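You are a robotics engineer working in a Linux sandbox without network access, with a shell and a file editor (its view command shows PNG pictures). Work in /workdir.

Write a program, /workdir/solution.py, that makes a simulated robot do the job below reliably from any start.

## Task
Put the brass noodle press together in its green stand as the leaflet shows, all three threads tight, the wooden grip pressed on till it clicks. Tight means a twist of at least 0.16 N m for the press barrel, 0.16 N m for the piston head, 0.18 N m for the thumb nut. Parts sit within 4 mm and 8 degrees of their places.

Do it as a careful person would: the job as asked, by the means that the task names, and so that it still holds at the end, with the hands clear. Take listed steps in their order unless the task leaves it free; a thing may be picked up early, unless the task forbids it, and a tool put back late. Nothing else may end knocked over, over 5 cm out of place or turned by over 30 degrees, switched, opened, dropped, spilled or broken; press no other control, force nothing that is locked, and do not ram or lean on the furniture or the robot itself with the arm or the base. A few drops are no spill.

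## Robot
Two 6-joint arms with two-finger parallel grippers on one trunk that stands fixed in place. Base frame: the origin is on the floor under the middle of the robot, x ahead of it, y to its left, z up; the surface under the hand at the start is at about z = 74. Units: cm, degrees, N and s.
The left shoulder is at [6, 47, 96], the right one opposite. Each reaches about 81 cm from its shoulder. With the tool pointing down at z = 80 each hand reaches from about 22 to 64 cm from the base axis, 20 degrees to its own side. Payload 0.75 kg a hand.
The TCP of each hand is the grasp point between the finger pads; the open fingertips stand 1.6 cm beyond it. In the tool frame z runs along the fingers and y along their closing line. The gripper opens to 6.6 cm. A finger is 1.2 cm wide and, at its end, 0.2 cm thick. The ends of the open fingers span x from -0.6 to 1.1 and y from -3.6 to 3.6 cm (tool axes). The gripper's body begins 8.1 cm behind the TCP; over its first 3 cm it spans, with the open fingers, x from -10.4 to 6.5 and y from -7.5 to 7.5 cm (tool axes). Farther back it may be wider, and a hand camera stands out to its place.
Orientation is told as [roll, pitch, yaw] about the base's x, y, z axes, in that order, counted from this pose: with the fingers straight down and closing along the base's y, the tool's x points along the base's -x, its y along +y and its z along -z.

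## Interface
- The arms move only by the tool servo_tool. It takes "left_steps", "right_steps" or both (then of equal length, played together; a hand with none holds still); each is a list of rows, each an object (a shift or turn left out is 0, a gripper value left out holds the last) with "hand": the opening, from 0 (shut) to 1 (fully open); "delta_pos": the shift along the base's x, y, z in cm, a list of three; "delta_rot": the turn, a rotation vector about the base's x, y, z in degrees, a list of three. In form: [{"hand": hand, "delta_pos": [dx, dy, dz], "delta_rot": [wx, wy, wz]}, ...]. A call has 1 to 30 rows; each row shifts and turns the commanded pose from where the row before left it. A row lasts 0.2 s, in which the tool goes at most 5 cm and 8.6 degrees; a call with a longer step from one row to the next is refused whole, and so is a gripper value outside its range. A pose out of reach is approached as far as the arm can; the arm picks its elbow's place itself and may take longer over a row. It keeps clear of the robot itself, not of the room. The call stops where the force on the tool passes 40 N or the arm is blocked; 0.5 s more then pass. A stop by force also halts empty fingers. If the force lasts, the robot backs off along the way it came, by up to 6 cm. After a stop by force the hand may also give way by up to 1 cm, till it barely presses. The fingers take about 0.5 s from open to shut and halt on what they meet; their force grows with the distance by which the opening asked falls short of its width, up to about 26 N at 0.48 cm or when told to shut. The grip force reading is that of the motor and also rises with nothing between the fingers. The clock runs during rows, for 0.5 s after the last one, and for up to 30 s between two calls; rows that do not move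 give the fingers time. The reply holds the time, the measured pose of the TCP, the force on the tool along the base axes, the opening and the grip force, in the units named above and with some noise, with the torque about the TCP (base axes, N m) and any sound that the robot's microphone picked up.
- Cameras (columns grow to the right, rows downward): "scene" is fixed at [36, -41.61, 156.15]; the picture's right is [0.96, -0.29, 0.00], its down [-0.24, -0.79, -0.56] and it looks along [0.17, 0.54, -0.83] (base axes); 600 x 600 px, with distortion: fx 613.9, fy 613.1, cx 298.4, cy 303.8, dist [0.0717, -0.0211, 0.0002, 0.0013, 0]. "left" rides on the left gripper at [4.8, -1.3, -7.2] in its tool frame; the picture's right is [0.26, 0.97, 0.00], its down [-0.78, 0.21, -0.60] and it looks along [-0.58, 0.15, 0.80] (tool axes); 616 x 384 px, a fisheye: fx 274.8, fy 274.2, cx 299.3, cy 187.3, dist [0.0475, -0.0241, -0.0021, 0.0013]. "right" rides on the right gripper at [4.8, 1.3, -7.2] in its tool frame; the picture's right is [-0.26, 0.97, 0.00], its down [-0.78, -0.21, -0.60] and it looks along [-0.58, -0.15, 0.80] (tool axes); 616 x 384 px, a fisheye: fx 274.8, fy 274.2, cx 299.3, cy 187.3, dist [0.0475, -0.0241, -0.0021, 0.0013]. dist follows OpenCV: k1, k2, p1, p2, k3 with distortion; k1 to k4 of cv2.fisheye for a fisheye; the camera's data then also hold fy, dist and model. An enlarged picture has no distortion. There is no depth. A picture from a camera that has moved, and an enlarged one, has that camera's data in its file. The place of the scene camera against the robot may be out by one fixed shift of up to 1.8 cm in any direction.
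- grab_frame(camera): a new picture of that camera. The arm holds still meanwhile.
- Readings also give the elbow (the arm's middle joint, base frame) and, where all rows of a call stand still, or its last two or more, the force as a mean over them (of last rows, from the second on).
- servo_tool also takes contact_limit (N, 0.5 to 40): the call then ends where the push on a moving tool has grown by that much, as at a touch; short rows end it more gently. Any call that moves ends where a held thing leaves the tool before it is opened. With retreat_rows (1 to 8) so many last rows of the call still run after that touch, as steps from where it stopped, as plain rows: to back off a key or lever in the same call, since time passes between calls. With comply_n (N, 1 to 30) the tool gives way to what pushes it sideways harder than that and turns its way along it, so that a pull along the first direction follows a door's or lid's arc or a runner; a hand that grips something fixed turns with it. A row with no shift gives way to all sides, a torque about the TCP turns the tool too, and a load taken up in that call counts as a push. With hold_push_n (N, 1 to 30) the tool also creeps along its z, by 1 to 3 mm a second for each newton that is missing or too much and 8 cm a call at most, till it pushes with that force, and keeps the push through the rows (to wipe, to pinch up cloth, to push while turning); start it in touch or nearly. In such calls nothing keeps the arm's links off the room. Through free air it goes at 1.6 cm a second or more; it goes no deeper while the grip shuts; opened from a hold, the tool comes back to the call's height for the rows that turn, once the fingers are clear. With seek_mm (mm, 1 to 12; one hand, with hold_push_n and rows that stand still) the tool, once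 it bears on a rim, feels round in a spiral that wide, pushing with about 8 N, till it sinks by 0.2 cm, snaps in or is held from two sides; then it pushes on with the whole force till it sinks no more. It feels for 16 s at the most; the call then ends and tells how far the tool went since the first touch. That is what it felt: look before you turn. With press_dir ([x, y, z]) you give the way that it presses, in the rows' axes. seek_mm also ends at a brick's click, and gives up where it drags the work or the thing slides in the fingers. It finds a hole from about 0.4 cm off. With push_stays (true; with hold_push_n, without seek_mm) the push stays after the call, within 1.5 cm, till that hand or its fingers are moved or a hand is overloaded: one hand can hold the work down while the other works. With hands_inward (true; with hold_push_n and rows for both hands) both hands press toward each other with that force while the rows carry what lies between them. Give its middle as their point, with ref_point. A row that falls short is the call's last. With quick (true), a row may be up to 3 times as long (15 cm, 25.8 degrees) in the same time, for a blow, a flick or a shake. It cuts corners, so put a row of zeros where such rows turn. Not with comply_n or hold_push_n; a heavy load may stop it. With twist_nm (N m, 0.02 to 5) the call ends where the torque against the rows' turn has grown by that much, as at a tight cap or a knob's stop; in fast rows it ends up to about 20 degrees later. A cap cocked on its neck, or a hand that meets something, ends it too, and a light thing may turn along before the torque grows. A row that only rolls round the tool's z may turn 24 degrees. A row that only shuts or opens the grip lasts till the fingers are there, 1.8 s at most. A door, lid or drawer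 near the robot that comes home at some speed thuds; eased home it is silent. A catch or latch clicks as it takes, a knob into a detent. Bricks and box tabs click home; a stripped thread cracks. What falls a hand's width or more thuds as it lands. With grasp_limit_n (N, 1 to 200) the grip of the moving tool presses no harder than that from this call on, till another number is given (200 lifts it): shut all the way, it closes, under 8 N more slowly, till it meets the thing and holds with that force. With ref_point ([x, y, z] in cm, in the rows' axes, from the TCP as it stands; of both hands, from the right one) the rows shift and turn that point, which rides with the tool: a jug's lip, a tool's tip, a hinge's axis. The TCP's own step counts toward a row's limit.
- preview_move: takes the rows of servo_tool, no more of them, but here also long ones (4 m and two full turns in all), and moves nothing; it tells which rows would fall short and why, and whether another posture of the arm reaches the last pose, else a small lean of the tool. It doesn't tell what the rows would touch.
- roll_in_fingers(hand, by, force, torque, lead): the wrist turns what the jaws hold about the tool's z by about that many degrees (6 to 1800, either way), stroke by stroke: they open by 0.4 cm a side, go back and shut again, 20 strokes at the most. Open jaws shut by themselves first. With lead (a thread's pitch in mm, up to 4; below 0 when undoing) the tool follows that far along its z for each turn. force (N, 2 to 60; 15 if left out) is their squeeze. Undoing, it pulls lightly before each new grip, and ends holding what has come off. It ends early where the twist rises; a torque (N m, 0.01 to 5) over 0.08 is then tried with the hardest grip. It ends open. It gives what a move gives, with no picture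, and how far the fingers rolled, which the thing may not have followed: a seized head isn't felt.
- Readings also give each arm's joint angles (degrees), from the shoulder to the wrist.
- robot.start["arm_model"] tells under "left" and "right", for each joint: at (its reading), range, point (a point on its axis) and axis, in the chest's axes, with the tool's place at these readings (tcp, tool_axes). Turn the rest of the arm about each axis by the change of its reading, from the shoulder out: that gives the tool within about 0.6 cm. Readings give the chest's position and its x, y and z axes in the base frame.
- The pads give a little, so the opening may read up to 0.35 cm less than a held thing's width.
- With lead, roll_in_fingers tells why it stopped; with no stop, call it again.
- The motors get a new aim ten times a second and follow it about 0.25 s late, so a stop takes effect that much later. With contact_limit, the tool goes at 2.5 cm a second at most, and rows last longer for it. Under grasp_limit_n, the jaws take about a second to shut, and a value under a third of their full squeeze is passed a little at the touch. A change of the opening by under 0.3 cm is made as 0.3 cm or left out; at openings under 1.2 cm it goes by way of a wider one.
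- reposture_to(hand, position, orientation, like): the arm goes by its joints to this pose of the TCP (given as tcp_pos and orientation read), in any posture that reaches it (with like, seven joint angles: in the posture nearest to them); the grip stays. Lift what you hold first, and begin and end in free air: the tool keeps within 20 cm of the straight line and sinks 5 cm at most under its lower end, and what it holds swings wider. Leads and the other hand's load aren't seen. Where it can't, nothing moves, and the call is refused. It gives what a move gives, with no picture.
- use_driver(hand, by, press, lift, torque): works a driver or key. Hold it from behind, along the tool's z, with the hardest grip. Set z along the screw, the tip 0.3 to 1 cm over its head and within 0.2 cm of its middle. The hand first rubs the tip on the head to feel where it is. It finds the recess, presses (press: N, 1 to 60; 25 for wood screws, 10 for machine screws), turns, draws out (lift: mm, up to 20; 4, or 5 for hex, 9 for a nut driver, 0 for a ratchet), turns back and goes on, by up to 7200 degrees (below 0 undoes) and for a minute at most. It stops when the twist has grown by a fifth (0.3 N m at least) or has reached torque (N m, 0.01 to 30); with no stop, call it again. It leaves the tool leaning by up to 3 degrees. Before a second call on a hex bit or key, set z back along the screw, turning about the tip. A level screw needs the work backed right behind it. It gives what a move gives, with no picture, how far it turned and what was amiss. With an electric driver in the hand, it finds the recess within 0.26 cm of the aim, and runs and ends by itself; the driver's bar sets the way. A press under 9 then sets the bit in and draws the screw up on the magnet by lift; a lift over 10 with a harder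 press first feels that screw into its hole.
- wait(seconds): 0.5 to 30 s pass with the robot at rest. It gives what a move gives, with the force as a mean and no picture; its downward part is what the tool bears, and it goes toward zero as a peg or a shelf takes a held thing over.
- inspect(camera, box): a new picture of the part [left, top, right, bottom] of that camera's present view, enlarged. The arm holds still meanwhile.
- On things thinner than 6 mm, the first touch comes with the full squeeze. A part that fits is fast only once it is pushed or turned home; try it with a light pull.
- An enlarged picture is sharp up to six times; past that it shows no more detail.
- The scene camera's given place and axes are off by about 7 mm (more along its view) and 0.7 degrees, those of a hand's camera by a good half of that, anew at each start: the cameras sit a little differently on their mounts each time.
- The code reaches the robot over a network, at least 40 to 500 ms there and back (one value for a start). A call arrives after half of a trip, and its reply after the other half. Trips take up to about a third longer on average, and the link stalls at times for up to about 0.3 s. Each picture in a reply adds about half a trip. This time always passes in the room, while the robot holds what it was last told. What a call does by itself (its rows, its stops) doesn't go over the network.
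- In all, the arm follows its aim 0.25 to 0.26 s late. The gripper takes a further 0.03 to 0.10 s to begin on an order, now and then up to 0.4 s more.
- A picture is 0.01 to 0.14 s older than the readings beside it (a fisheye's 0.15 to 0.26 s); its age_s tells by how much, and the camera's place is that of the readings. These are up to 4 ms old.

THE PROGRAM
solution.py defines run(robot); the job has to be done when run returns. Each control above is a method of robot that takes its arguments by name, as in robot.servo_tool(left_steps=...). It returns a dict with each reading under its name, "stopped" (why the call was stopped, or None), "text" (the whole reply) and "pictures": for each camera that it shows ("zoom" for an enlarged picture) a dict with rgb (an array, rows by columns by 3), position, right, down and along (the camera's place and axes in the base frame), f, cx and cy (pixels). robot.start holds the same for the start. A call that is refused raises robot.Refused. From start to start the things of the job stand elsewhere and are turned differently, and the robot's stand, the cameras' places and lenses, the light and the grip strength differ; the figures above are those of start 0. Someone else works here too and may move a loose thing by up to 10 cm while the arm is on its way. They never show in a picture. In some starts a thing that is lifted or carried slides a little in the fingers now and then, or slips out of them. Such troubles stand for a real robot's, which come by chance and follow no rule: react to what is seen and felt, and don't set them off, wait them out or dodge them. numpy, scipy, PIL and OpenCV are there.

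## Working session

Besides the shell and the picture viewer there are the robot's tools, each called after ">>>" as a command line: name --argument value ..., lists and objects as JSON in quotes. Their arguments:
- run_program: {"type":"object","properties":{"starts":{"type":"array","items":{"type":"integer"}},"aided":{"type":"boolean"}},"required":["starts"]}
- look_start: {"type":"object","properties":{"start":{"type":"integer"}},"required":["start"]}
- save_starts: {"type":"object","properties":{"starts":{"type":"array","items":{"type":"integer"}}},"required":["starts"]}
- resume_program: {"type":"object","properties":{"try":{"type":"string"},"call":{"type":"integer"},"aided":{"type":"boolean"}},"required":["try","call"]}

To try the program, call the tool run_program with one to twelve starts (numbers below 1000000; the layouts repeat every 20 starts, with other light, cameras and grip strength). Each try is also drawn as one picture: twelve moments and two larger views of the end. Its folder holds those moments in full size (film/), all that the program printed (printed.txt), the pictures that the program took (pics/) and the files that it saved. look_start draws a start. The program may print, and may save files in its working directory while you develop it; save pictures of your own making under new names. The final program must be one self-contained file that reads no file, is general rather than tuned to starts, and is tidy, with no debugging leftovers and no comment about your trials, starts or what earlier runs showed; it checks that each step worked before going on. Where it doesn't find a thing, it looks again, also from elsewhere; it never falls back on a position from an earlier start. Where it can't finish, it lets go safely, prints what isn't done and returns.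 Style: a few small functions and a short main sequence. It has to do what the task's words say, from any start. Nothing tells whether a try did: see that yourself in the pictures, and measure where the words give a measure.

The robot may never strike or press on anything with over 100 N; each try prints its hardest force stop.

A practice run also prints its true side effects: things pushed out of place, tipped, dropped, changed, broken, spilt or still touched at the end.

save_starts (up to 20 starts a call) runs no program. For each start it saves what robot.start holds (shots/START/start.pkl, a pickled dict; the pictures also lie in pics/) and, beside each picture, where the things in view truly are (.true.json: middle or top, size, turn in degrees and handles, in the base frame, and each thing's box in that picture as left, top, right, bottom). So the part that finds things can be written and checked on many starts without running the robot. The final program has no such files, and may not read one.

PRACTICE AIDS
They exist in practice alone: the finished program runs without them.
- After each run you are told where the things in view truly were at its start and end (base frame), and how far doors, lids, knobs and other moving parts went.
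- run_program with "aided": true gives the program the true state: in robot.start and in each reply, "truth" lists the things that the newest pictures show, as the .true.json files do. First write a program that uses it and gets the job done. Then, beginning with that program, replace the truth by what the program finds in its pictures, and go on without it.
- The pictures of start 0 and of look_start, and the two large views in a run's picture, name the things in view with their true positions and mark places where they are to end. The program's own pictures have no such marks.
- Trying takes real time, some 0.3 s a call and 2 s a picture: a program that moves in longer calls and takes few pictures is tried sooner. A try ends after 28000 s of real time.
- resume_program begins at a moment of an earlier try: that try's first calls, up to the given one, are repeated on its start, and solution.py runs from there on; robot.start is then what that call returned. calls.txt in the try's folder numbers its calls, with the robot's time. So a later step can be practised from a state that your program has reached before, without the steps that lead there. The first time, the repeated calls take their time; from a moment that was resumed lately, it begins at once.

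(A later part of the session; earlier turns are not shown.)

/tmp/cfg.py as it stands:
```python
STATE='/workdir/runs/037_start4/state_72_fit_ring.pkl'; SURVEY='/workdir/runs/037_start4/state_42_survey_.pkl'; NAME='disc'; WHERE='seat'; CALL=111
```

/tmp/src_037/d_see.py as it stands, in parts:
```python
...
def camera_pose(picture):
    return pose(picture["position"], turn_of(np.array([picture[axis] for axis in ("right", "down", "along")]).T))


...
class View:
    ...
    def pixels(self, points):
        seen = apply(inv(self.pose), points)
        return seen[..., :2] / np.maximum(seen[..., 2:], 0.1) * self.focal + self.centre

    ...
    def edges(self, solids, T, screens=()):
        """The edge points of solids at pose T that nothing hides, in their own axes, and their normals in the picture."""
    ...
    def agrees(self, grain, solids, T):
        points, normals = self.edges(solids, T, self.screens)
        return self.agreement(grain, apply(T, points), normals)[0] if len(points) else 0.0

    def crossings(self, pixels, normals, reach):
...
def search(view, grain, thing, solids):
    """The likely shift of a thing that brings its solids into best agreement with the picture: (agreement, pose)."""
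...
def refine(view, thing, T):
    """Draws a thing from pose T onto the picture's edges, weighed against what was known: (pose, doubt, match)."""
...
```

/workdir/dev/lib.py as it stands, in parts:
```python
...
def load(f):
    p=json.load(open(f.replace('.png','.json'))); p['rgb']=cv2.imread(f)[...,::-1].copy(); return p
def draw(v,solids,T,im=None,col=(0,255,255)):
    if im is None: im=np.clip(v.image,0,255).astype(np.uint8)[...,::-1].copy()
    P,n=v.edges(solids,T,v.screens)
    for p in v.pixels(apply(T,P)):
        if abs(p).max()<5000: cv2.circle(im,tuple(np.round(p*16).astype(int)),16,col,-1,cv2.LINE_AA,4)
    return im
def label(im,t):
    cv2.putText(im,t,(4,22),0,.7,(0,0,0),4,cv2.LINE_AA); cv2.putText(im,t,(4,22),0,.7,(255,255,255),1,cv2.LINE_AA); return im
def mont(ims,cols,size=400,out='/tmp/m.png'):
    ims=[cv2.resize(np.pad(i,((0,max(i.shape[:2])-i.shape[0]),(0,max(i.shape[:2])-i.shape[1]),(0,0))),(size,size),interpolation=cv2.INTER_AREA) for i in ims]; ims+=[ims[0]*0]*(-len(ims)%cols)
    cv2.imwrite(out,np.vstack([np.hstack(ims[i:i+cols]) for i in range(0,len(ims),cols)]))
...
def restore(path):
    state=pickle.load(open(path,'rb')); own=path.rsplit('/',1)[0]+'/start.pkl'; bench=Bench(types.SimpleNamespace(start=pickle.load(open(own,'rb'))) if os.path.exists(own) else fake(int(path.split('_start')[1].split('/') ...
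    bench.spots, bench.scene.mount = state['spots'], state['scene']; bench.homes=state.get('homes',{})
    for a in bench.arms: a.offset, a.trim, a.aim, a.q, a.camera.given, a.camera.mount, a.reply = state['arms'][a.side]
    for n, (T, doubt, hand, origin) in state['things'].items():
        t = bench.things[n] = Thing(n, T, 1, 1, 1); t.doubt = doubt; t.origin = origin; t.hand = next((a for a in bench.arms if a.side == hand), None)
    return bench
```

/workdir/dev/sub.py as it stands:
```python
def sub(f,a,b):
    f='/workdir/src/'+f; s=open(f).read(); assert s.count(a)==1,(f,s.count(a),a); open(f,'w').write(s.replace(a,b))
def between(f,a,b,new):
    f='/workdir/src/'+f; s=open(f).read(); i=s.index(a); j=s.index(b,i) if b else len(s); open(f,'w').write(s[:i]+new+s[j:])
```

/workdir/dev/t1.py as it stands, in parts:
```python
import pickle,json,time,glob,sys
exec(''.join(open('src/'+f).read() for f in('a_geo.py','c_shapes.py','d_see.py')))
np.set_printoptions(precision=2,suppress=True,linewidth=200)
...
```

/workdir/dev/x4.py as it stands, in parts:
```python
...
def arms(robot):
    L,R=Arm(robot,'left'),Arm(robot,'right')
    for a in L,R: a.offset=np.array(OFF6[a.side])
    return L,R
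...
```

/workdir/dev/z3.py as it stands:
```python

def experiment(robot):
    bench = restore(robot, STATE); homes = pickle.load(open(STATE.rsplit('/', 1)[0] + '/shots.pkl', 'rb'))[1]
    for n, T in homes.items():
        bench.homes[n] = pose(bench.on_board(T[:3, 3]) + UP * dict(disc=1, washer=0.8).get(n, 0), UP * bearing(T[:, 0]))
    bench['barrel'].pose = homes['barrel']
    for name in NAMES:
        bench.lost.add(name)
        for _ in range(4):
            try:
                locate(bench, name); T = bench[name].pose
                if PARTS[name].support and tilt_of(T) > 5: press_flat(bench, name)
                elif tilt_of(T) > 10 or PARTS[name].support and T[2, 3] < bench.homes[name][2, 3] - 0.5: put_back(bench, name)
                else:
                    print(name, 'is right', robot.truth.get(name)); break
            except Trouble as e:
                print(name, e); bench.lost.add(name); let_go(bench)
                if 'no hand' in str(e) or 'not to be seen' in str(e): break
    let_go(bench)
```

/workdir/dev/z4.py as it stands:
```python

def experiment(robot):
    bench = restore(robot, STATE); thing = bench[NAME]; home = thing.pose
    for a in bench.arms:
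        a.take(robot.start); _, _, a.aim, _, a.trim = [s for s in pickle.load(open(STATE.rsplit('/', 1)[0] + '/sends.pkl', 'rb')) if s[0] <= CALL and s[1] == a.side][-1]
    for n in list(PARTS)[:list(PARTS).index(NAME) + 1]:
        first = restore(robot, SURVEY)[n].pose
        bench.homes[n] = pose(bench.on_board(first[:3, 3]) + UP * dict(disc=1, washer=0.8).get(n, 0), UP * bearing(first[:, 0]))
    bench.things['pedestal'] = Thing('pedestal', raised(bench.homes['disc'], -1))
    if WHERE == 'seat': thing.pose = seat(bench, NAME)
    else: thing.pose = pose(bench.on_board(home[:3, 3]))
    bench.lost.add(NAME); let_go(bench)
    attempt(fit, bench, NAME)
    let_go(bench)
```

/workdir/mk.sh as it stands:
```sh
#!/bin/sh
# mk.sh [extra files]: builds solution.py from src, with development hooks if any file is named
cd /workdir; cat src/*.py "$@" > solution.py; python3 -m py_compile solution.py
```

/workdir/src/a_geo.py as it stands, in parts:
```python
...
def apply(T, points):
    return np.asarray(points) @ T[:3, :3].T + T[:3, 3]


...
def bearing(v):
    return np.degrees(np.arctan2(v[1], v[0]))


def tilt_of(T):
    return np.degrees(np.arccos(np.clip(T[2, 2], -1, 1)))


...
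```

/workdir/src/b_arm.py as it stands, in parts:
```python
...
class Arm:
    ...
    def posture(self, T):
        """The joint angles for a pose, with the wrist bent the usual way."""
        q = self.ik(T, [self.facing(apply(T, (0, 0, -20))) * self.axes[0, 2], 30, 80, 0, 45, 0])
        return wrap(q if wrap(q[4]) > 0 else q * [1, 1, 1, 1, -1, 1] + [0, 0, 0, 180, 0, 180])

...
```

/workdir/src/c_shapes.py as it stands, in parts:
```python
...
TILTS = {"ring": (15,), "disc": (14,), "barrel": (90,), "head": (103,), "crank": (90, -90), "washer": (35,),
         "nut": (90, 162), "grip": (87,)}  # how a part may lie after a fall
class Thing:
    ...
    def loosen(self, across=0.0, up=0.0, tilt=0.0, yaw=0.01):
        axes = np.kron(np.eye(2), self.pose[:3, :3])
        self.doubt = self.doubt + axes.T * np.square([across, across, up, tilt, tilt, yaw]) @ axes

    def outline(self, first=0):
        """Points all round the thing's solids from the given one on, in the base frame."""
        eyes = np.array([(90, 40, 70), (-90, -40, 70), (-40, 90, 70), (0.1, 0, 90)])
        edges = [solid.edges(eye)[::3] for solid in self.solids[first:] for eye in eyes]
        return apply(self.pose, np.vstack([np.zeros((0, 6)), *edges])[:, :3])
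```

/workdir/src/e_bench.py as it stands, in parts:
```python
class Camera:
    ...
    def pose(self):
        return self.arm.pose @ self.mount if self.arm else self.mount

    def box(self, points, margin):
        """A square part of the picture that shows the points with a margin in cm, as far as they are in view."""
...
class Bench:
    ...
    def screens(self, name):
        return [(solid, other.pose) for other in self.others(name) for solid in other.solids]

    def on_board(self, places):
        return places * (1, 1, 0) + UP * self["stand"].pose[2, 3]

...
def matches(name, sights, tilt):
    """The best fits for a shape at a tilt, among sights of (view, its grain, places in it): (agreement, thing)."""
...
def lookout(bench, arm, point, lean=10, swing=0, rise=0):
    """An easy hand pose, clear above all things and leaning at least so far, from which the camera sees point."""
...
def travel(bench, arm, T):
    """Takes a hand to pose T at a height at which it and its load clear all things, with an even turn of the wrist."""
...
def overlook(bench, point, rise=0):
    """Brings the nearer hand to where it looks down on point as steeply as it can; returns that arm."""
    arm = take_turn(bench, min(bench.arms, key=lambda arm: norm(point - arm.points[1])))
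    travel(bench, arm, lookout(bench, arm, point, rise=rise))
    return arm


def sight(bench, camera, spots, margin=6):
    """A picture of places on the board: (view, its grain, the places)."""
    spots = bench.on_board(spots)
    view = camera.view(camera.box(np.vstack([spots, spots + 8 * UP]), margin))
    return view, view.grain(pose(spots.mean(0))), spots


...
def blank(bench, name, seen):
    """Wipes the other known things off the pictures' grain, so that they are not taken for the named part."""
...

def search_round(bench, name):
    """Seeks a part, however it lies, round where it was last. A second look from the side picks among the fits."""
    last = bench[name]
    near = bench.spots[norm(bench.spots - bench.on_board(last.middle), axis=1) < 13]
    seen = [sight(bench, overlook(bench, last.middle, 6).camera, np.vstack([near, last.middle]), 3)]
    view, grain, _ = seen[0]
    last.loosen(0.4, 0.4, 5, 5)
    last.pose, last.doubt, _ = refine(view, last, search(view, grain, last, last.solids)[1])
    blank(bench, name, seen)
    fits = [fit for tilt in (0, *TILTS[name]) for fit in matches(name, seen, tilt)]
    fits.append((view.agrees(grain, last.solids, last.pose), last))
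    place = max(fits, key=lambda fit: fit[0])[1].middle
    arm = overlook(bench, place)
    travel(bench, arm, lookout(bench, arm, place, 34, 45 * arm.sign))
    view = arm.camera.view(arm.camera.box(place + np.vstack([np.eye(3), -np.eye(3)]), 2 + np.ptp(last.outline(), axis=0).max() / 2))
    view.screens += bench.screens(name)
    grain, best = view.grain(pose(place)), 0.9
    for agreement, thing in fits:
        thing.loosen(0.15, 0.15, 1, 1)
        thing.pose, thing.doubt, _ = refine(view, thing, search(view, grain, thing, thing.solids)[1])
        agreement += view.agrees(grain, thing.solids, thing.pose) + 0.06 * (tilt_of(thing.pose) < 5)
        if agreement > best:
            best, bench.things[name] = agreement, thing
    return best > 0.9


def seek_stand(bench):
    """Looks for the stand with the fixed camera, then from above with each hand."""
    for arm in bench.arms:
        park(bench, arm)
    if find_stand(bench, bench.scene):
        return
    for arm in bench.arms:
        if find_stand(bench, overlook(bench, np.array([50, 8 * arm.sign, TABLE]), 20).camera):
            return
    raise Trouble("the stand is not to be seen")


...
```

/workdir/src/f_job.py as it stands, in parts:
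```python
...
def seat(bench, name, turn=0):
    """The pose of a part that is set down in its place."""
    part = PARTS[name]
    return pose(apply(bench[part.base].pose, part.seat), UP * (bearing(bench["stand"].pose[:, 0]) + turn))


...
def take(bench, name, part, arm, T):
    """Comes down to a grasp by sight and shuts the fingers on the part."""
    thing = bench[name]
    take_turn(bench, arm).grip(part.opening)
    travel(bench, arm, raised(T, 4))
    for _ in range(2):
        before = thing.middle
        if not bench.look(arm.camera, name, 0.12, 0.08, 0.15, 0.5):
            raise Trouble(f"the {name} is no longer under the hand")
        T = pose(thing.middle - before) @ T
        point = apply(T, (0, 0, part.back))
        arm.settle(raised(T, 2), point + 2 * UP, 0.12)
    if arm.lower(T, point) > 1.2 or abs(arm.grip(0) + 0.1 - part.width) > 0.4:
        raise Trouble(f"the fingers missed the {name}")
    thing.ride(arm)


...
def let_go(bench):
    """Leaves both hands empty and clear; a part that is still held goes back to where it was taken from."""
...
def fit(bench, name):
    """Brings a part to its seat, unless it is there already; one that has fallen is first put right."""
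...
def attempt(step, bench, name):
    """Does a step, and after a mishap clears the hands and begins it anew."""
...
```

View /tmp/m.png

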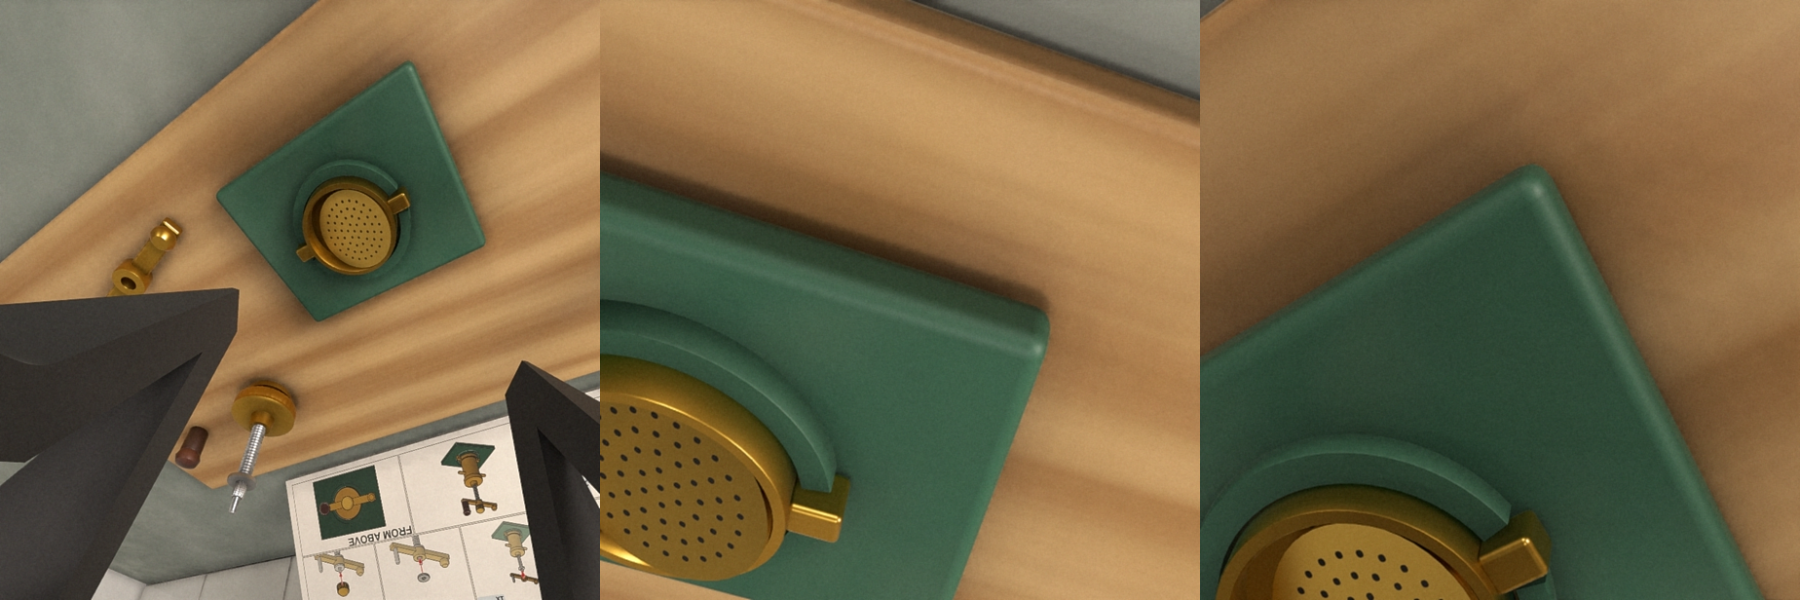

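```bash
cd /workdir; cat > /tmp/e1.py <<'EOF'
exec(open('/workdir/dev/sub.py').read())
sub('d_see.py','''        points, normals = self.edges(solids, T, self.screens)
        return self.agreement(grain, apply(T, points), normals)[0] if len(points) else 0.0
''','''        """The agreement of solids at pose T; it counts for less if most of them are hidden."""
        points, normals = self.edges(solids, T, self.screens)
        shown = min(2 * len(points) / len(self.edges(solids, T)[0]), 1)
        return shown and shown * self.agreement(grain, apply(T, points), normals)[0]
''')
between('e_bench.py', 'def search_round(', 'def seek_stand(', '''def search_round(bench, name):
    """Seeks a part, however it lies, where it was last and on the board round there. A second look from the side
    picks among the fits."""
    last, tilts = bench[name], (0, *TILTS[name])
    near = bench.spots[norm(bench.spots - bench.on_board(last.middle), axis=1) < 13]
    view, grain, spots = sight(bench, overlook(bench, last.middle, 6).camera, np.vstack([near, last.middle]), 3)
    view.screens += bench.screens(name)
    fits = [fit for tilt in tilts for fit in matches(name, [(view, grain, [last.pose[:3, 3]])], tilt)]
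    blank(bench, name, [(view, grain, spots)])
    fits += [fit for tilt in tilts for fit in matches(name, [(view, grain, spots)], tilt)]
    place, size = max(fits, key=lambda fit: fit[0])[1].middle, np.ptp(last.outline(), axis=0).max()
    arm = overlook(bench, place)
    travel(bench, arm, lookout(bench, arm, place, 34, 45 * arm.sign))
    view = arm.camera.view(arm.camera.box(place + np.vstack([np.eye(3), -np.eye(3)]), 2 + size / 2))
    view.screens += bench.screens(name)
    grain, best = view.grain(pose(place)), 0.9
    for agreement, thing in fits:
        thing.loosen(0.15, 0.15, 1, 1)
        thing.pose, thing.doubt, _ = refine(view, thing, search(view, grain, thing, thing.solids)[1])
        agreement += view.agrees(grain, thing.solids, thing.pose) + 0.06 * (tilt_of(thing.pose) < 5)
        if agreement > best:
            best, bench.things[name] = agreement, thing
    return best > 0.9


''')
EOF
python3 /tmp/e1.py
cat > dev/f5.py <<'EOF'
exec(open('/workdir/dev/lib.py').read())
bench=restore('runs/037_start4/state_72_fit_ring.pkl'); name='disc'; bench[name].pose=seat(bench,name); arm=bench.arms[0]
ims=[]
for f in ['runs/042_start4/pics/139_zoom.png']:
    p=load(f); arm.camera.robot=types.SimpleNamespace(inspect=lambda **k:dict(pictures=dict(zoom=p)))
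    arm.q=arm.posture(camera_pose(p)@inv(arm.camera.given)); last=bench[name]
    near = bench.spots[norm(bench.spots - bench.on_board(last.middle), axis=1) < 13]
    view,grain,spots=sight(bench,arm.camera,np.vstack([near,last.middle]),3); view.screens+=bench.screens(name); tilts=(0,*TILTS[name])
    fits = [fit for tilt in tilts for fit in matches(name, [(view, grain, [last.pose[:3, 3]])], tilt)]
    blank(bench, name, [(view, grain, spots)])
    fits2 = [fit for tilt in tilts for fit in matches(name, [(view, grain, spots)], tilt)]
    for F in (fits,fits2):
        for a,t in sorted(F,key=lambda f:-f[0])[:6]:
            print(round(a,2),t.middle,round(tilt_of(t.pose)),round(bearing(t.pose[:,2])))
            c=view.pixels(last.middle).astype(int); ims.append(label(cv2.resize(draw(view,t.solids,t.pose)[c[1]-120:c[1]+120,c[0]-120:c[0]+120],(480,480)),f'{a:.2f}'))
        print()
    print(last.middle)
mont(ims[:4],4,400)
EOF
python3 dev/f5.py
```

```text
0.95 [50.87  3.79 77.02] 17 -122
0.95 [50.87  3.78 77.01] 17 -124
0.95 [50.87  3.79 77.02] 17 -123
0.95 [50.88  3.78 77.  ] 17 -124
0.94 [50.88  3.77 76.97] 17 -126
0.82 [50.68  4.21 77.51] 10 -153

0.41 [47.29  8.38 75.43] 14 -88
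0.31 [52.27  8.4  75.46] 14 -102
0.28 [50.16  8.36 75.36] 13 -80
0.28 [50.08  8.35 75.37] 13 -114
0.25 [47.42  0.55 75.38] 13 3
0.25 [47.4   0.32 75.44] 14 11

[50.74  3.69 76.52]
```

View /tmp/m.png

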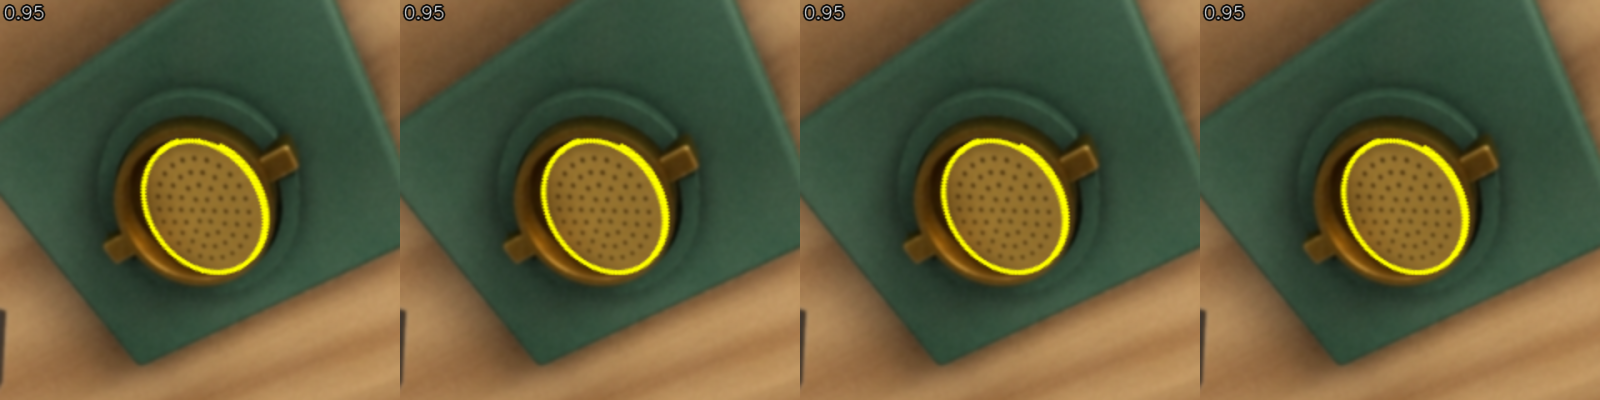

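```bash
cd /workdir; python3 - <<'EOF'
s=open('dev/z4.py').read()
s=s.replace("    attempt(fit, bench, NAME)\n","    for _ in range(2):\n        try: fit(bench, NAME); break\n        except Trouble as e: print(e); bench.lost.add(NAME); let_go(bench)\n")
open('dev/z4.py','w').write(s)
EOF
./mk.sh dev/wrap.py /tmp/cfg.py dev/z4.py
```

```text
(no output)
```

>>> resume_program --try "037_start4" --call 111 --aided true

```text
start 4: the program ran to its end; ended at 800 s after 213 calls; force stops 0; side effects: none; picture: runs/043_start4/film.png
truly, at the start (base frame, cm): lugged ring middle [48.1, 20.0, 75.6], turned -80.0 degrees; noodle disc middle [48.1, 31.0, 76.0], turned -90.0 degrees; press crank middle [47.1, -13.2, 76.7], turned -78.0 degrees; steel washer middle [47.1, -24.0, 75.8], turned -90.0 degrees; press barrel middle [61.1, 24.0, 79.1], turned -105.0 degrees; piston head middle [62.1, -13.0, 81.3], turned -90.0 degrees; thumb nut middle [55.1, -24.0, 75.8], turned -90.0 degrees; crank grip middle [63.1, -24.0, 77.1], turned -90.0 degrees; press stand middle [51.1, 4.0, 75.9], turned -90.0 degrees; press board middle [57.1, 4.0, 74.9], turned -90.0 degrees
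truly, at the end (base frame, cm): lugged ring middle [51.2, 4.0, 77.0], turned -91.0 degrees; noodle disc middle [51.4, 4.2, 77.3], turned -52.0 degrees; press crank middle [47.1, -13.2, 76.7], turned -78.0 degrees; steel washer middle [47.1, -24.0, 75.8], turned -90.0 degrees; press barrel middle [61.1, 24.0, 79.1], turned -105.0 degrees; piston head middle [62.1, -13.0, 81.3], turned -90.0 degrees; thumb nut middle [55.1, -24.0, 75.8], turned -90.0 degrees; crank grip middle [63.1, -24.0, 77.1], turned -90.0 degrees; yellow napkin middle [52.6, 56.5, 75.6], its own corners [[56.7, 60.0, 74.1], [61.0, 49.7, 75.0], [53.3, 43.6, 74.1], [39.4, 67.2, 74.1]], 34% lying open; press stand middle [51.1, 4.0, 75.9], turned -90.0 degrees
the disc does not come to lie right
the disc does not come to lie right
calls 214 real 924
```

```bash
cd /workdir; cut -c1-220 runs/043_start4/notes.txt | head -90
```

```text
let_go [''] call 0 t=207.6
    grip left calls 1-1 6.6 -> 6.59 
    grip right calls 2-2 6.6 -> 6.59 
fit ['', 'disc'] call 2 t=210.0
locate ['', 'disc'] call 2 t=210.0
search_round ['', 'disc'] call 2 t=210.0
   search True [50.78  3.85 77.19] tilt 17 dir -126 TRUE [51.2, 4.2, 77.3] yaw -51.0 tilt 17
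  look 9 left disc  True m=0.75 moved [ 0.05 -0.02 -0.08 -0.21 -0.1  -1.  ] sd [0.01 0.03 0.04] ERR [ 0.05 -0.    0.06  0.   17.31 17.  ]
press_flat ['', 'disc'] call 9 t=None
    grip left calls 11-11 0 -> 0.0 TRUE [51.2, 4.2, 77.3] yaw -51.0 tilt 17
    settle left calls 13-15 miss [-0.04  0.1  -0.1 ] rot [ 0.08 -0.25  0.62]
    lower left calls 16-19 miss [-0.11  0.13 -1.48] F [-1.3  0.6  5.1]
    grip left calls 22-22 6.6 -> 6.55 TRUE [51.3, 4.2, 77.3] yaw -51.0 tilt 17
locate ['', 'disc'] call 22 t=267.5
search_round ['', 'disc'] call 22 t=267.5
   search True [50.9   3.8  77.18] tilt 17 dir -128 TRUE [51.3, 4.2, 77.3] yaw -51.0 tilt 17
  look 29 left disc  True m=0.72 moved [ 0.02 -0.01 -0.06 -0.17 -0.31 -1.74] sd [0.02 0.02 0.04] ERR [ 0.04 -0.04  0.07  0.   16.68 17.  ]
press_flat ['', 'disc'] call 29 t=None
    grip left calls 31-31 0 -> 0.0 TRUE [51.3, 4.2, 77.3] yaw -51.0 tilt 17
    settle left calls 33-35 miss [ 0.   -0.06 -0.07] rot [0.23 0.26 0.52]
    lower left calls 36-39 miss [-0.11  0.03 -1.5 ] F [-5.5  4.9  4.1]
    grip left calls 42-42 6.6 -> 6.55 TRUE [51.3, 4.2, 77.3] yaw -52.0 tilt 17
locate ['', 'disc'] call 42 t=322.8
search_round ['', 'disc'] call 42 t=322.8
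   search True [50.97  3.77 77.18] tilt 16 dir -130 TRUE [51.3, 4.2, 77.3] yaw -52.0 tilt 17
  look 49 left disc  True m=0.71 moved [ 0.    0.02 -0.09 -0.05 -0.37 -1.46] sd [0.03 0.01 0.04] ERR [ 0.08 -0.04  0.04  0.   16.51 17.  ]
press_flat ['', 'disc'] call 49 t=None
    grip left calls 51-51 0 -> 0.0 TRUE [51.3, 4.2, 77.3] yaw -52.0 tilt 17
    settle left calls 53-55 miss [-0.09  0.08  0.07] rot [-0.09 -0.01  0.36]
    lower left calls 56-59 miss [-0.19  0.17 -1.5 ] F [ 6.7 -8.   1.8]
    grip left calls 62-62 6.6 -> 6.55 TRUE [51.4, 4.2, 77.3] yaw -52.0 tilt 17
locate ['', 'disc'] call 62 t=380.1
search_round ['', 'disc'] call 62 t=380.1
   search True [50.99  3.77 77.16] tilt 16 dir -130 TRUE [51.4, 4.2, 77.3] yaw -52.0 tilt 17
  look 69 left disc  True m=0.72 moved [-0.01  0.   -0.07 -0.16 -0.26 -1.5 ] sd [0.02 0.02 0.04] ERR [-0.01 -0.05  0.04  0.   16.52 17.  ]
press_flat ['', 'disc'] call 69 t=None
    grip left calls 71-71 0 -> 0.0 TRUE [51.4, 4.2, 77.3] yaw -52.0 tilt 17
    settle left calls 73-76 miss [0.03 0.09 0.05] rot [0.01 0.29 0.38]
    lower left calls 77-80 miss [-0.17  0.22 -1.48] F [ 0.2 -1.5  2.1]
    grip left calls 83-83 6.6 -> 6.59 TRUE [51.4, 4.2, 77.3] yaw -52.0 tilt 17
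locate ['', 'disc'] call 83 t=437.2
search_round ['', 'disc'] call 83 t=437.2
   search True [51.01  3.81 77.19] tilt 16 dir -130 TRUE [51.4, 4.2, 77.3] yaw -52.0 tilt 17
  look 90 left disc  True m=0.73 moved [ 0.03 -0.02 -0.09 -0.19 -0.31 -1.82] sd [0.02 0.01 0.04] ERR [ 0.05 -0.03  0.05  0.   16.5  17.  ]
press_flat ['', 'disc'] call 90 t=None
    grip left calls 92-92 0 -> 0.0 TRUE [51.4, 4.2, 77.3] yaw -52.0 tilt 17
    settle left calls 94-96 miss [-0.03 -0.06 -0.09] rot [0.44 0.08 0.22]
    lower left calls 97-100 miss [-0.23  0.09 -1.55] F [ 0.2 -0.9  2.8]
    grip left calls 103-103 6.6 -> 6.55 TRUE [51.4, 4.2, 77.3] yaw -52.0 tilt 17
fit TROUBLE the disc does not come to lie right call 103
let_go [''] call 103 t=493.2
    grip left calls 105-105 6.6 -> 6.55 TRUE [51.4, 4.2, 77.3] yaw -52.0 tilt 17
    grip right calls 106-106 6.6 -> 6.59 TRUE [51.4, 4.2, 77.3] yaw -52.0 tilt 17
fit ['', 'disc'] call 106 t=501.3
locate ['', 'disc'] call 106 t=501.3
search_round ['', 'disc'] call 106 t=501.3
   search True [50.98  3.83 77.2 ] tilt 17 dir -129 TRUE [51.4, 4.2, 77.3] yaw -52.0 tilt 17
  look 113 left disc  True m=0.71 moved [ 0.07 -0.07 -0.12 -0.21 -0.29 -1.87] sd [0.01 0.02 0.04] ERR [ 0.06 -0.07  0.03  0.   16.64 17.  ]
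press_flat ['', 'disc'] call 113 t=None
    grip left calls 115-115 0 -> 0.0 TRUE [51.4, 4.2, 77.3] yaw -52.0 tilt 17
    settle left calls 117-120 miss [ 0.05 -0.09 -0.03] rot [-0.24 -0.03  0.24]
    lower left calls 121-124 miss [-0.17  0.24 -1.5 ] F [ 2.7 -4.3  1.4]
    grip left calls 127-127 6.6 -> 6.55 TRUE [51.4, 4.2, 77.3] yaw -52.0 tilt 17
locate ['', 'disc'] call 127 t=560.6
search_round ['', 'disc'] call 127 t=560.6
   search True [51.11  3.79 77.23] tilt 17 dir -131 TRUE [51.4, 4.2, 77.3] yaw -52.0 tilt 17
  look 134 left disc  True m=0.73 moved [-0.07 -0.01 -0.13 -0.26  0.   -0.9 ] sd [0.01 0.02 0.04] ERR [ 0.05 -0.05  0.06  0.   16.84 17.  ]
press_flat ['', 'disc'] call 134 t=None
    grip left calls 136-136 0 -> 0.0 TRUE [51.4, 4.2, 77.3] yaw -52.0 tilt 17
    settle left calls 138-140 miss [-0.06  0.02 -0.04] rot [ 0.46 -0.06  0.26]
    lower left calls 141-144 miss [-0.24  0.2  -1.48] F [ 1.7 -1.1  4.3]
    grip left calls 147-147 6.6 -> 6.59 TRUE [51.4, 4.2, 77.3] yaw -52.0 tilt 17
locate ['', 'disc'] call 147 t=617.6
search_round ['', 'disc'] call 147 t=617.6
   search True [51.02  3.77 77.17] tilt 16 dir -129 TRUE [51.4, 4.2, 77.3] yaw -52.0 tilt 17
  look 154 left disc  True m=0.72 moved [ 0.02  0.03 -0.07 -0.13 -0.35 -1.83] sd [0.01 0.02 0.04] ERR [ 0.05 -0.03  0.05  0.   16.62 17.  ]
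press_flat ['', 'disc'] call 154 t=None
    grip left calls 156-156 0 -> 0.0 TRUE [51.4, 4.2, 77.3] yaw -52.0 tilt 17
    settle left calls 158-160 miss [-0.06  0.03 -0.12] rot [-0.03  0.21  0.56]
    lower left calls 161-164 miss [-0.21  0.13 -1.51] F [ 0.8 -0.4  4.5]
    grip left calls 167-167 6.6 -> 6.55 TRUE [51.4, 4.2, 77.3] yaw -52.0 tilt 17
locate ['', 'disc'] call 167 t=674.6
search_round ['', 'disc'] call 167 t=674.6
   search True [50.99  3.81 77.21] tilt 17 dir -129 TRUE [51.4, 4.2, 77.3] yaw -52.0 tilt 17
  look 174 left disc  True m=0.71 moved [ 0.02  0.02 -0.12 -0.2  -0.24 -1.63] sd [0.02 0.02 0.04] ERR [ 0.02  0.01  0.04  0.   16.73 17.  ]
press_flat ['', 'disc'] call 174 t=None
    grip left calls 176-176 0 -> 0.0 TRUE [51.4, 4.2, 77.3] yaw -52.0 tilt 17
    settle left calls 178-181 miss [0.09 0.01 0.02] rot [-0.07 -0.41  0.34]
    lower left calls 182-185 miss [-0.11  0.15 -1.47] F [-1.9  1.2  6.1]
    grip left calls 188-188 6.6 -> 6.59 TRUE [51.4, 4.2, 77.3] yaw -52.0 tilt 17
```

```bash
cd /workdir; python3 - <<'EOF'
import pickle,numpy as np
L=pickle.load(open('runs/043_start4/log.pkl','rb'))
for i in list(range(15,22))+list(range(38,42))+list(range(78,83)):
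    r=L[i][2]; t={x['name'].split()[-1]:x for x in r.get('truth',[])}
    print(i,L[i][0],r.get('left_tcp_pos'),r.get('left_orientation'),r.get('left_force'),r.get('stopped'),[ (t[n]['centre'],t[n]['tilt'],t[n]['foot_top_z']) for n in ('disc','ring') if n in t])
EOF
python3 dev/show.py 043 0 30 2 600
```

```text
15 servo_tool [50.41, 3.79, 80.63] [0.5, -22.9, -41.6] [0.0, -1.7, 3.6] None [([51.2, 4.2, 77.3], 17, [76.3, 78.3]), ([51.0, 4.0, 77.0], 0, [76.3, 77.8])]
16 servo_tool [50.29, 3.87, 79.81] [0.5, -22.9, -41.7] [1.6, -2.8, 2.8] None [([51.2, 4.2, 77.3], 17, [76.3, 78.3]), ([51.0, 4.0, 77.0], 0, [76.3, 77.8])]
17 servo_tool [50.34, 3.86, 79.34] [0.5, -23.1, -41.7] [-0.1, 0.4, 5.1] None [([51.2, 4.2, 77.3], 17, [76.4, 78.2]), ([51.0, 4.0, 77.0], 0, [76.3, 77.8])]
18 servo_tool [50.44, 3.74, 79.3] [0.5, -23.6, -41.7] [-9.5, 8.3, 10.7] None [([51.3, 4.2, 77.3], 17, [76.4, 78.2]), ([51.1, 4.0, 77.0], 0, [76.3, 77.8])]
19 servo_tool [50.44, 3.74, 79.3] [0.4, -23.6, -41.7] [-1.3, 0.6, 5.1] None [([51.3, 4.2, 77.3], 16, [76.4, 78.2]), ([51.1, 4.0, 77.0], 0, [76.3, 77.8])]
20 servo_tool [50.4, 2.7, 79.06] [0.6, -24.7, -41.1] [-7.4, 10.0, 13.1] None [([51.3, 4.2, 77.3], 17, [76.4, 78.2]), ([51.1, 4.0, 77.0], 0, [76.3, 77.8])]
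21 servo_tool [50.25, 2.66, 82.59] [0.6, -24.4, -40.8] [2.9, -2.4, -6.1] None [([51.3, 4.2, 77.3], 17, [76.4, 78.2]), ([51.1, 4.0, 77.0], 0, [76.3, 77.8])]
38 servo_tool [50.51, 3.81, 79.33] [0.6, -24.0, -41.6] [-6.0, 3.8, 9.5] None [([51.3, 4.2, 77.3], 16, [76.4, 78.1]), ([51.1, 3.9, 77.0], 0, [76.3, 77.8])]
39 servo_tool [50.5, 3.81, 79.34] [0.6, -23.9, -41.6] [-5.5, 4.9, 4.1] None [([51.3, 4.2, 77.3], 16, [76.4, 78.2]), ([51.1, 3.9, 77.0], 0, [76.3, 77.8])]
40 servo_tool [50.45, 2.93, 79.14] [0.8, -25.2, -41.1] [-4.3, 6.2, 13.3] None [([51.4, 4.2, 77.3], 17, [76.4, 78.2]), ([51.1, 3.9, 77.0], 0, [76.3, 77.8])]
41 servo_tool [50.48, 2.85, 83.23] [0.6, -25.1, -40.4] [1.5, -2.1, -6.5] None [([51.3, 4.2, 77.3], 17, [76.4, 78.2]), ([51.1, 4.0, 77.0], 0, [76.3, 77.8])]
78 servo_tool [50.49, 3.74, 79.34] [0.8, -23.4, -41.5] [-5.7, 3.9, 6.5] None [([51.4, 4.2, 77.3], 17, [76.4, 78.2]), ([51.1, 3.9, 77.0], 0, [76.3, 77.8])]
79 servo_tool [50.64, 3.58, 79.29] [0.8, -24.0, -41.6] [-5.9, 4.5, 10.6] None [([51.4, 4.2, 77.3], 17, [76.4, 78.2]), ([51.2, 3.9, 77.0], 0, [76.3, 77.8])]
80 servo_tool [50.61, 3.61, 79.3] [0.8, -23.9, -41.6] [0.2, -1.5, 2.1] None [([51.4, 4.2, 77.3], 17, [76.4, 78.2]), ([51.2, 4.0, 77.0], 0, [76.3, 77.8])]
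81 servo_tool [50.48, 3.02, 79.18] [1.1, -24.9, -40.9] [-5.0, 7.0, 11.9] None [([51.4, 4.2, 77.3], 17, [76.4, 78.2]), ([51.2, 4.0, 77.0], 0, [76.3, 77.8])]
82 servo_tool [50.44, 2.91, 83.2] [1.2, -25.0, -40.8] [3.8, -3.3, -5.9] None [([51.4, 4.2, 77.3], 17, [76.4, 78.2]), ([51.2, 4.0, 77.0], 0, [76.3, 77.8])]
```

View /tmp/m.png

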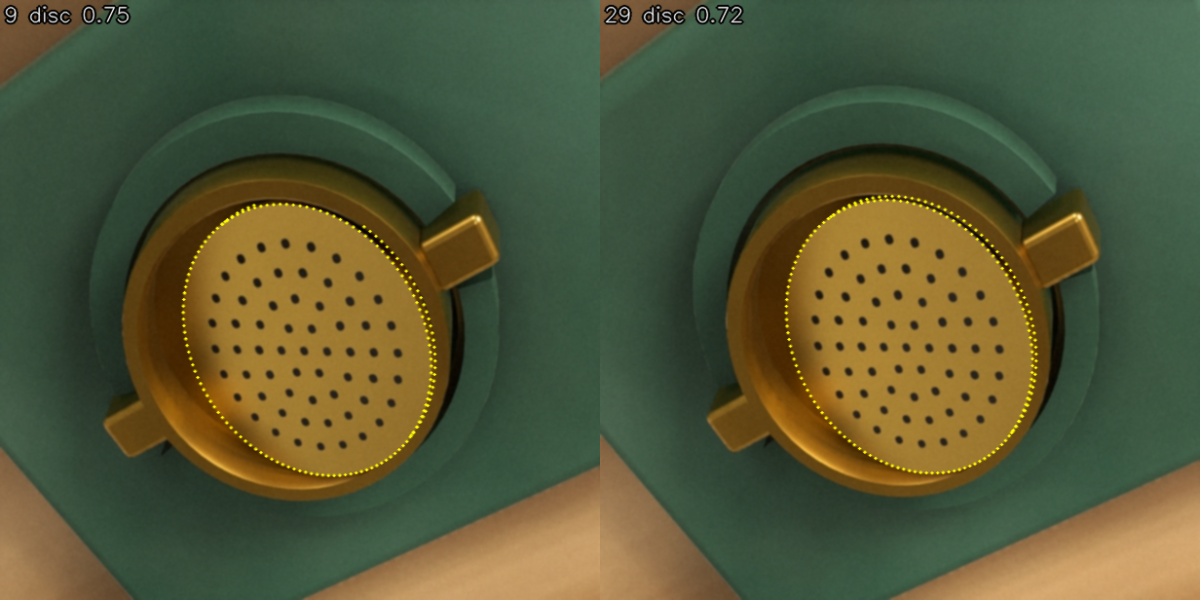

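```bash
cd /workdir; echo "STATE='/workdir/runs/037_start18/state_74_fit_ring.pkl'; SURVEY='/workdir/runs/037_start18/state_42_survey_.pkl'; NAME='disc'; WHERE='home'; CALL=95" > /tmp/cfg.py; sed -i 's/for _ in range(2):/for _ in range(1):/' dev/z4.py; ./mk.sh dev/wrap.py /tmp/cfg.py dev/z4.py
```

```text
(no output)
```

>>> resume_program --try "037_start18" --call 95 --aided true

```text
start 18: the program ran to its end; ended at 412 s after 93 calls; force stops 0; side effects: none; picture: runs/044_start18/film.png
truly, at the start (base frame, cm): lugged ring middle [48.1, 20.0, 75.6], turned -80.0 degrees; noodle disc middle [48.1, 31.0, 76.0], turned -90.0 degrees; press crank middle [47.1, -13.2, 76.7], turned -78.0 degrees; steel washer middle [47.1, -24.0, 75.8], turned -90.0 degrees; press barrel middle [61.1, 24.0, 79.1], turned -105.0 degrees; piston head middle [62.1, -13.0, 81.3], turned -90.0 degrees; thumb nut middle [55.1, -24.0, 75.8], turned -90.0 degrees; crank grip middle [63.1, -24.0, 77.1], turned -90.0 degrees; press stand middle [51.1, 4.0, 75.9], turned -90.0 degrees; press board middle [57.1, 4.0, 74.9], turned -90.0 degrees
truly, at the end (base frame, cm): lugged ring middle [51.1, 4.1, 77.0], turned -90.0 degrees; noodle disc middle [51.0, 4.1, 76.7], turned 50.0 degrees; press crank middle [47.1, -13.2, 76.7], turned -78.0 degrees; steel washer middle [47.1, -24.0, 75.8], turned -90.0 degrees; press barrel middle [61.1, 24.0, 79.1], turned -105.0 degrees; piston head middle [62.1, -13.0, 81.3], turned -90.0 degrees; thumb nut middle [55.1, -24.0, 75.8], turned -90.0 degrees; crank grip middle [63.1, -24.0, 77.1], turned -90.0 degrees; yellow napkin middle [52.6, 56.5, 75.6], its own corners [[56.7, 60.0, 74.1], [61.0, 49.7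, 75.0], [53.3, 43.6, 74.1], [39.4, 67.2, 74.1]], 34% lying open; press stand middle [51.1, 4.0, 75.9], turned -90.0 degrees
calls 94 real 286
```

```bash
cd /workdir; cut -c1-220 runs/044_start18/notes.txt | head -120
```

```text
let_go [''] call 0 t=181.4
    grip left calls 1-1 6.6 -> 6.58 
    grip right calls 2-2 6.6 -> 6.6 
fit ['', 'disc'] call 2 t=183.9
locate ['', 'disc'] call 2 t=183.9
search_round ['', 'disc'] call 2 t=183.9
   search True [48.01 27.66 75.55] tilt 14 dir -90 TRUE [48.0, 27.9, 75.6] yaw -123.0 tilt 14
  look 9 left disc  True m=0.49 moved [-0.03  0.02 -0.02 -0.09  0.    0.03] sd [0.02 0.01 0.04] ERR [-0.06  0.02 -0.04  0.   14.19 14.  ]
press_flat ['', 'disc'] call 9 t=None
    grip left calls 11-11 0 -> 0.0 TRUE [48.0, 27.9, 75.6] yaw -123.0 tilt 14
    settle left calls 13-15 miss [-0.01  0.03 -0.07] rot [0.48 0.49 0.09]
    lower left calls 16-20 miss [-0.12  0.09 -1.12] F [-1.7  0.1  5.3]
    grip left calls 23-23 6.6 -> 6.6 TRUE [48.6, 27.2, 75.0] yaw -123.0 tilt 0
locate ['', 'disc'] call 23 t=243.6
search_round ['', 'disc'] call 23 t=243.6
   search True [48.56 26.95 75.02] tilt 0 dir -142 TRUE [48.6, 27.2, 75.0] yaw -123.0 tilt 0
  look 30 left disc  True m=0.49 moved [-0.01  0.03 -0.03 -0.06 -0.   -0.01] sd [0.01 0.01 0.04] ERR [-0.09  0.02  0.02  0.    0.46  0.  ]
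put_back ['', 'disc'] call 30 t=None
take ['', 'disc', '', 'left', ''] call 30 t=None
    grip left calls 31-31 6.6 -> 6.6 TRUE [48.6, 27.2, 75.0] yaw -123.0 tilt 0
  look 34 left disc  True m=0.51 moved [-0.08 -0.09  0.01  0.08  0.11  0.01] sd [0.   0.01 0.02] ERR [-0.16 -0.06  0.02  0.    0.35  0.  ]
    settle left calls 35-37 miss [ 0.02 -0.   -0.01] rot [ 0.24 -0.11  0.05]
  look 38 left disc  True m=0.51 moved [ 0.03 -0.01  0.    0.04  0.05  0.  ] sd [0.   0.01 0.02] ERR [-0.14 -0.08  0.02  0.    0.31  0.  ]
    settle left calls 39-38 miss [-0.01  0.1  -0.03] rot [ 0.23 -0.16  0.13]
    lower left calls 39-45 miss [ 0.07 -0.08 -0.32] F [-5.9  2.5  7.1]
    grip left calls 46-46 0 -> 4.64 TRUE [48.5, 27.2, 75.0] yaw -123.0 tilt 0
lay ['', '', ''] call 46 t=321.5
  look 49 left disc held True m=0.64 moved [ 0.07  0.06 -0.02  0.05 -0.1   0.01] sd [0.01 0.01 0.03] ERR [-0.11 -0.   -0.03  0.    0.38  0.  ]
    settle left calls 50-53 miss [-0.02 -0.04  0.13] rot [ 0.35 -0.11  0.18]
    lower left calls 54-60 miss [-0.13 -0.05 -0.17] F [-0.4 -0.8  3. ]
    grip left calls 61-61 6.14 -> 6.16 TRUE [48.2, 31.2, 76.0] yaw 140.0 tilt 0
locate ['', 'disc'] call 61 t=351.0
  look 63 left disc  True m=0.60 moved [ 0.16 -0.02  0.05 -0.06 -0.21  0.  ] sd [0.01 0.02 0.04] ERR [-0.03 -0.05 -0.02  0.    0.52  0.  ]
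plan ['', 'disc'] call 63 t=None
   plan left heading 44 turn 90
take ['', 'disc', '', 'left', ''] call 63 t=None
    grip left calls 64-64 6.6 -> 6.6 TRUE [48.2, 31.2, 76.0] yaw 140.0 tilt 0
  look 66 left disc  True m=0.56 moved [-0.11 -0.03  0.02  0.28  0.06  0.  ] sd [0.01 0.01 0.02] ERR [-0.14 -0.08 -0.    0.    0.43  0.  ]
    settle left calls 67-68 miss [ 0.01 -0.04  0.09] rot [-0.05 -0.39  0.46]
  look 69 left disc  True m=0.58 moved [ 0.02 -0.   -0.01  0.04  0.02  0.  ] sd [0.01 0.01 0.01] ERR [-0.12 -0.08 -0.01  0.    0.43  0.  ]
    settle left calls 70-69 miss [0.04 0.05 0.1 ] rot [-0.04 -0.43  0.46]
    lower left calls 70-73 miss [ 0.16 -0.18  0.07] F [-2.8  1.8  3.7]
    grip left calls 74-74 0 -> 4.64 TRUE [48.1, 31.4, 76.0] yaw 140.0 tilt 0
place ['', 'disc', 90] call 74 t=374.8
set_down ['', 'disc', 90] call 75 t=381.6
  look 76 left disc held True m=0.65 moved [ 0.31  0.2   0.04 -0.2   0.14  0.04] sd [0.02 0.01 0.02] ERR [-0.02  0.04 -0.01  0.    0.46  0.  ]
  look 77 left ring  True m=0.55 moved [-0.05  0.02 -0.01  0.19  0.16  0.  ] sd [0.01 0.01 0.01] ERR [-0.08 -0.03  0.03  0.54  0.31  0.  ]
    settle left calls 78-81 miss [-0.01 -0.02  0.06] rot [0.31 0.07 0.11]
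  look 82 left disc held True m=0.73 moved [ 0.02  0.02  0.   -0.05  0.03 -0.06] sd [0.01 0.01 0.01] ERR [-0.07  0.02 -0.02  0.    0.58  0.  ]
  look 83 left ring  True m=0.58 moved [ 0.01  0.   -0.03  0.12  0.2   0.09] sd [0.01 0.01 0.01] ERR [-0.07 -0.02  0.    0.63  0.46  0.  ]
    settle left calls 84-83 miss [-0.02 -0.05  0.04] rot [0.35 0.03 0.17]
    settle left calls 84-85 miss [ 0.02 -0.04  0.08] rot [0.32 0.04 0.09]
  look 86 left disc held True m=0.77 moved [ 0.05 -0.02  0.01 -0.09 -0.03 -0.06] sd [0.02 0.01 0.02] ERR [-0.06  0.01  0.04  0.    0.64  0.  ]
   seated True
    grip left calls 87-87 6.3 -> 6.34 TRUE [51.0, 4.1, 76.7] yaw 50.0 tilt 0
  look 89 left disc  True m=0.53 moved [-0.03 -0.02  0.    0.24 -0.04 -0.  ] sd [0.02 0.02 0.02] ERR [-0.   -0.04  0.01  0.    0.33  0.  ]
let_go [''] call 89 t=None
    grip left calls 90-90 6.6 -> 6.6 TRUE [51.0, 4.1, 76.7] yaw 50.0 tilt 0
    grip left calls 92-92 6.6 -> 6.6 TRUE [51.0, 4.1, 76.7] yaw 50.0 tilt 0
    grip right calls 93-93 6.6 -> 6.6 TRUE [51.0, 4.1, 76.7] yaw 50.0 tilt 0
```

```bash
cd /workdir; echo "STATE='/workdir/runs/039_start1/state_184_fallen_.pkl'; NAMES=['washer']" > /tmp/cfg.py; ./mk.sh dev/wrap.py /tmp/cfg.py dev/z3.py
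```

```text
(no output)
```

>>> resume_program --try "039_start1" --call 184 --aided true

```text
start 1: the program ran to its end; ended at 568 s after 89 calls; force stops 0; side effects: none; picture: runs/045_start1/film.png
truly, at the start (base frame, cm): lugged ring middle [48.1, 20.0, 75.6], turned -80.0 degrees; noodle disc middle [48.1, 31.0, 76.0], turned -90.0 degrees; press crank middle [47.1, -13.2, 76.7], turned -78.0 degrees; steel washer middle [47.1, -24.0, 75.8], turned -90.0 degrees; press barrel middle [61.1, 24.0, 79.1], turned -105.0 degrees; piston head middle [62.1, -13.0, 81.3], turned -90.0 degrees; thumb nut middle [55.1, -24.0, 75.8], turned -90.0 degrees; crank grip middle [63.1, -24.0, 77.1], turned -90.0 degrees; press stand middle [51.1, 4.0, 75.9], turned -90.0 degrees; press board middle [57.1, 4.0, 74.9], turned -90.0 degrees
truly, at the end (base frame, cm): lugged ring middle [48.1, 20.0, 75.6], turned -80.0 degrees; noodle disc middle [47.8, 34.8, 75.0], turned -90.0 degrees; press crank middle [47.5, -12.9, 76.7], turned -97.0 degrees; steel washer middle [48.8, -25.2, 75.5], turned -120.0 degrees; press barrel middle [58.4, 29.0, 77.4], turned -67.0 degrees; piston head middle [62.1, -13.0, 81.3], turned -90.0 degrees; thumb nut middle [53.1, -27.3, 75.8], turned 53.0 degrees; crank grip middle [64.3, -26.4, 76.0], turned -82.0 degrees; yellow napkin middle [52.6, 56.5, 75.6], its own corners [[56.7, 60.0, 74.1], [61.0, 49.7, 75.0], [53.3, 43.6, 74.1], [39.4, 67.2, 74.1]], 34% lying open; press stand middle [51.1, 4.0, 75.9], turned -90.0 degrees
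calls 90 real 211
```

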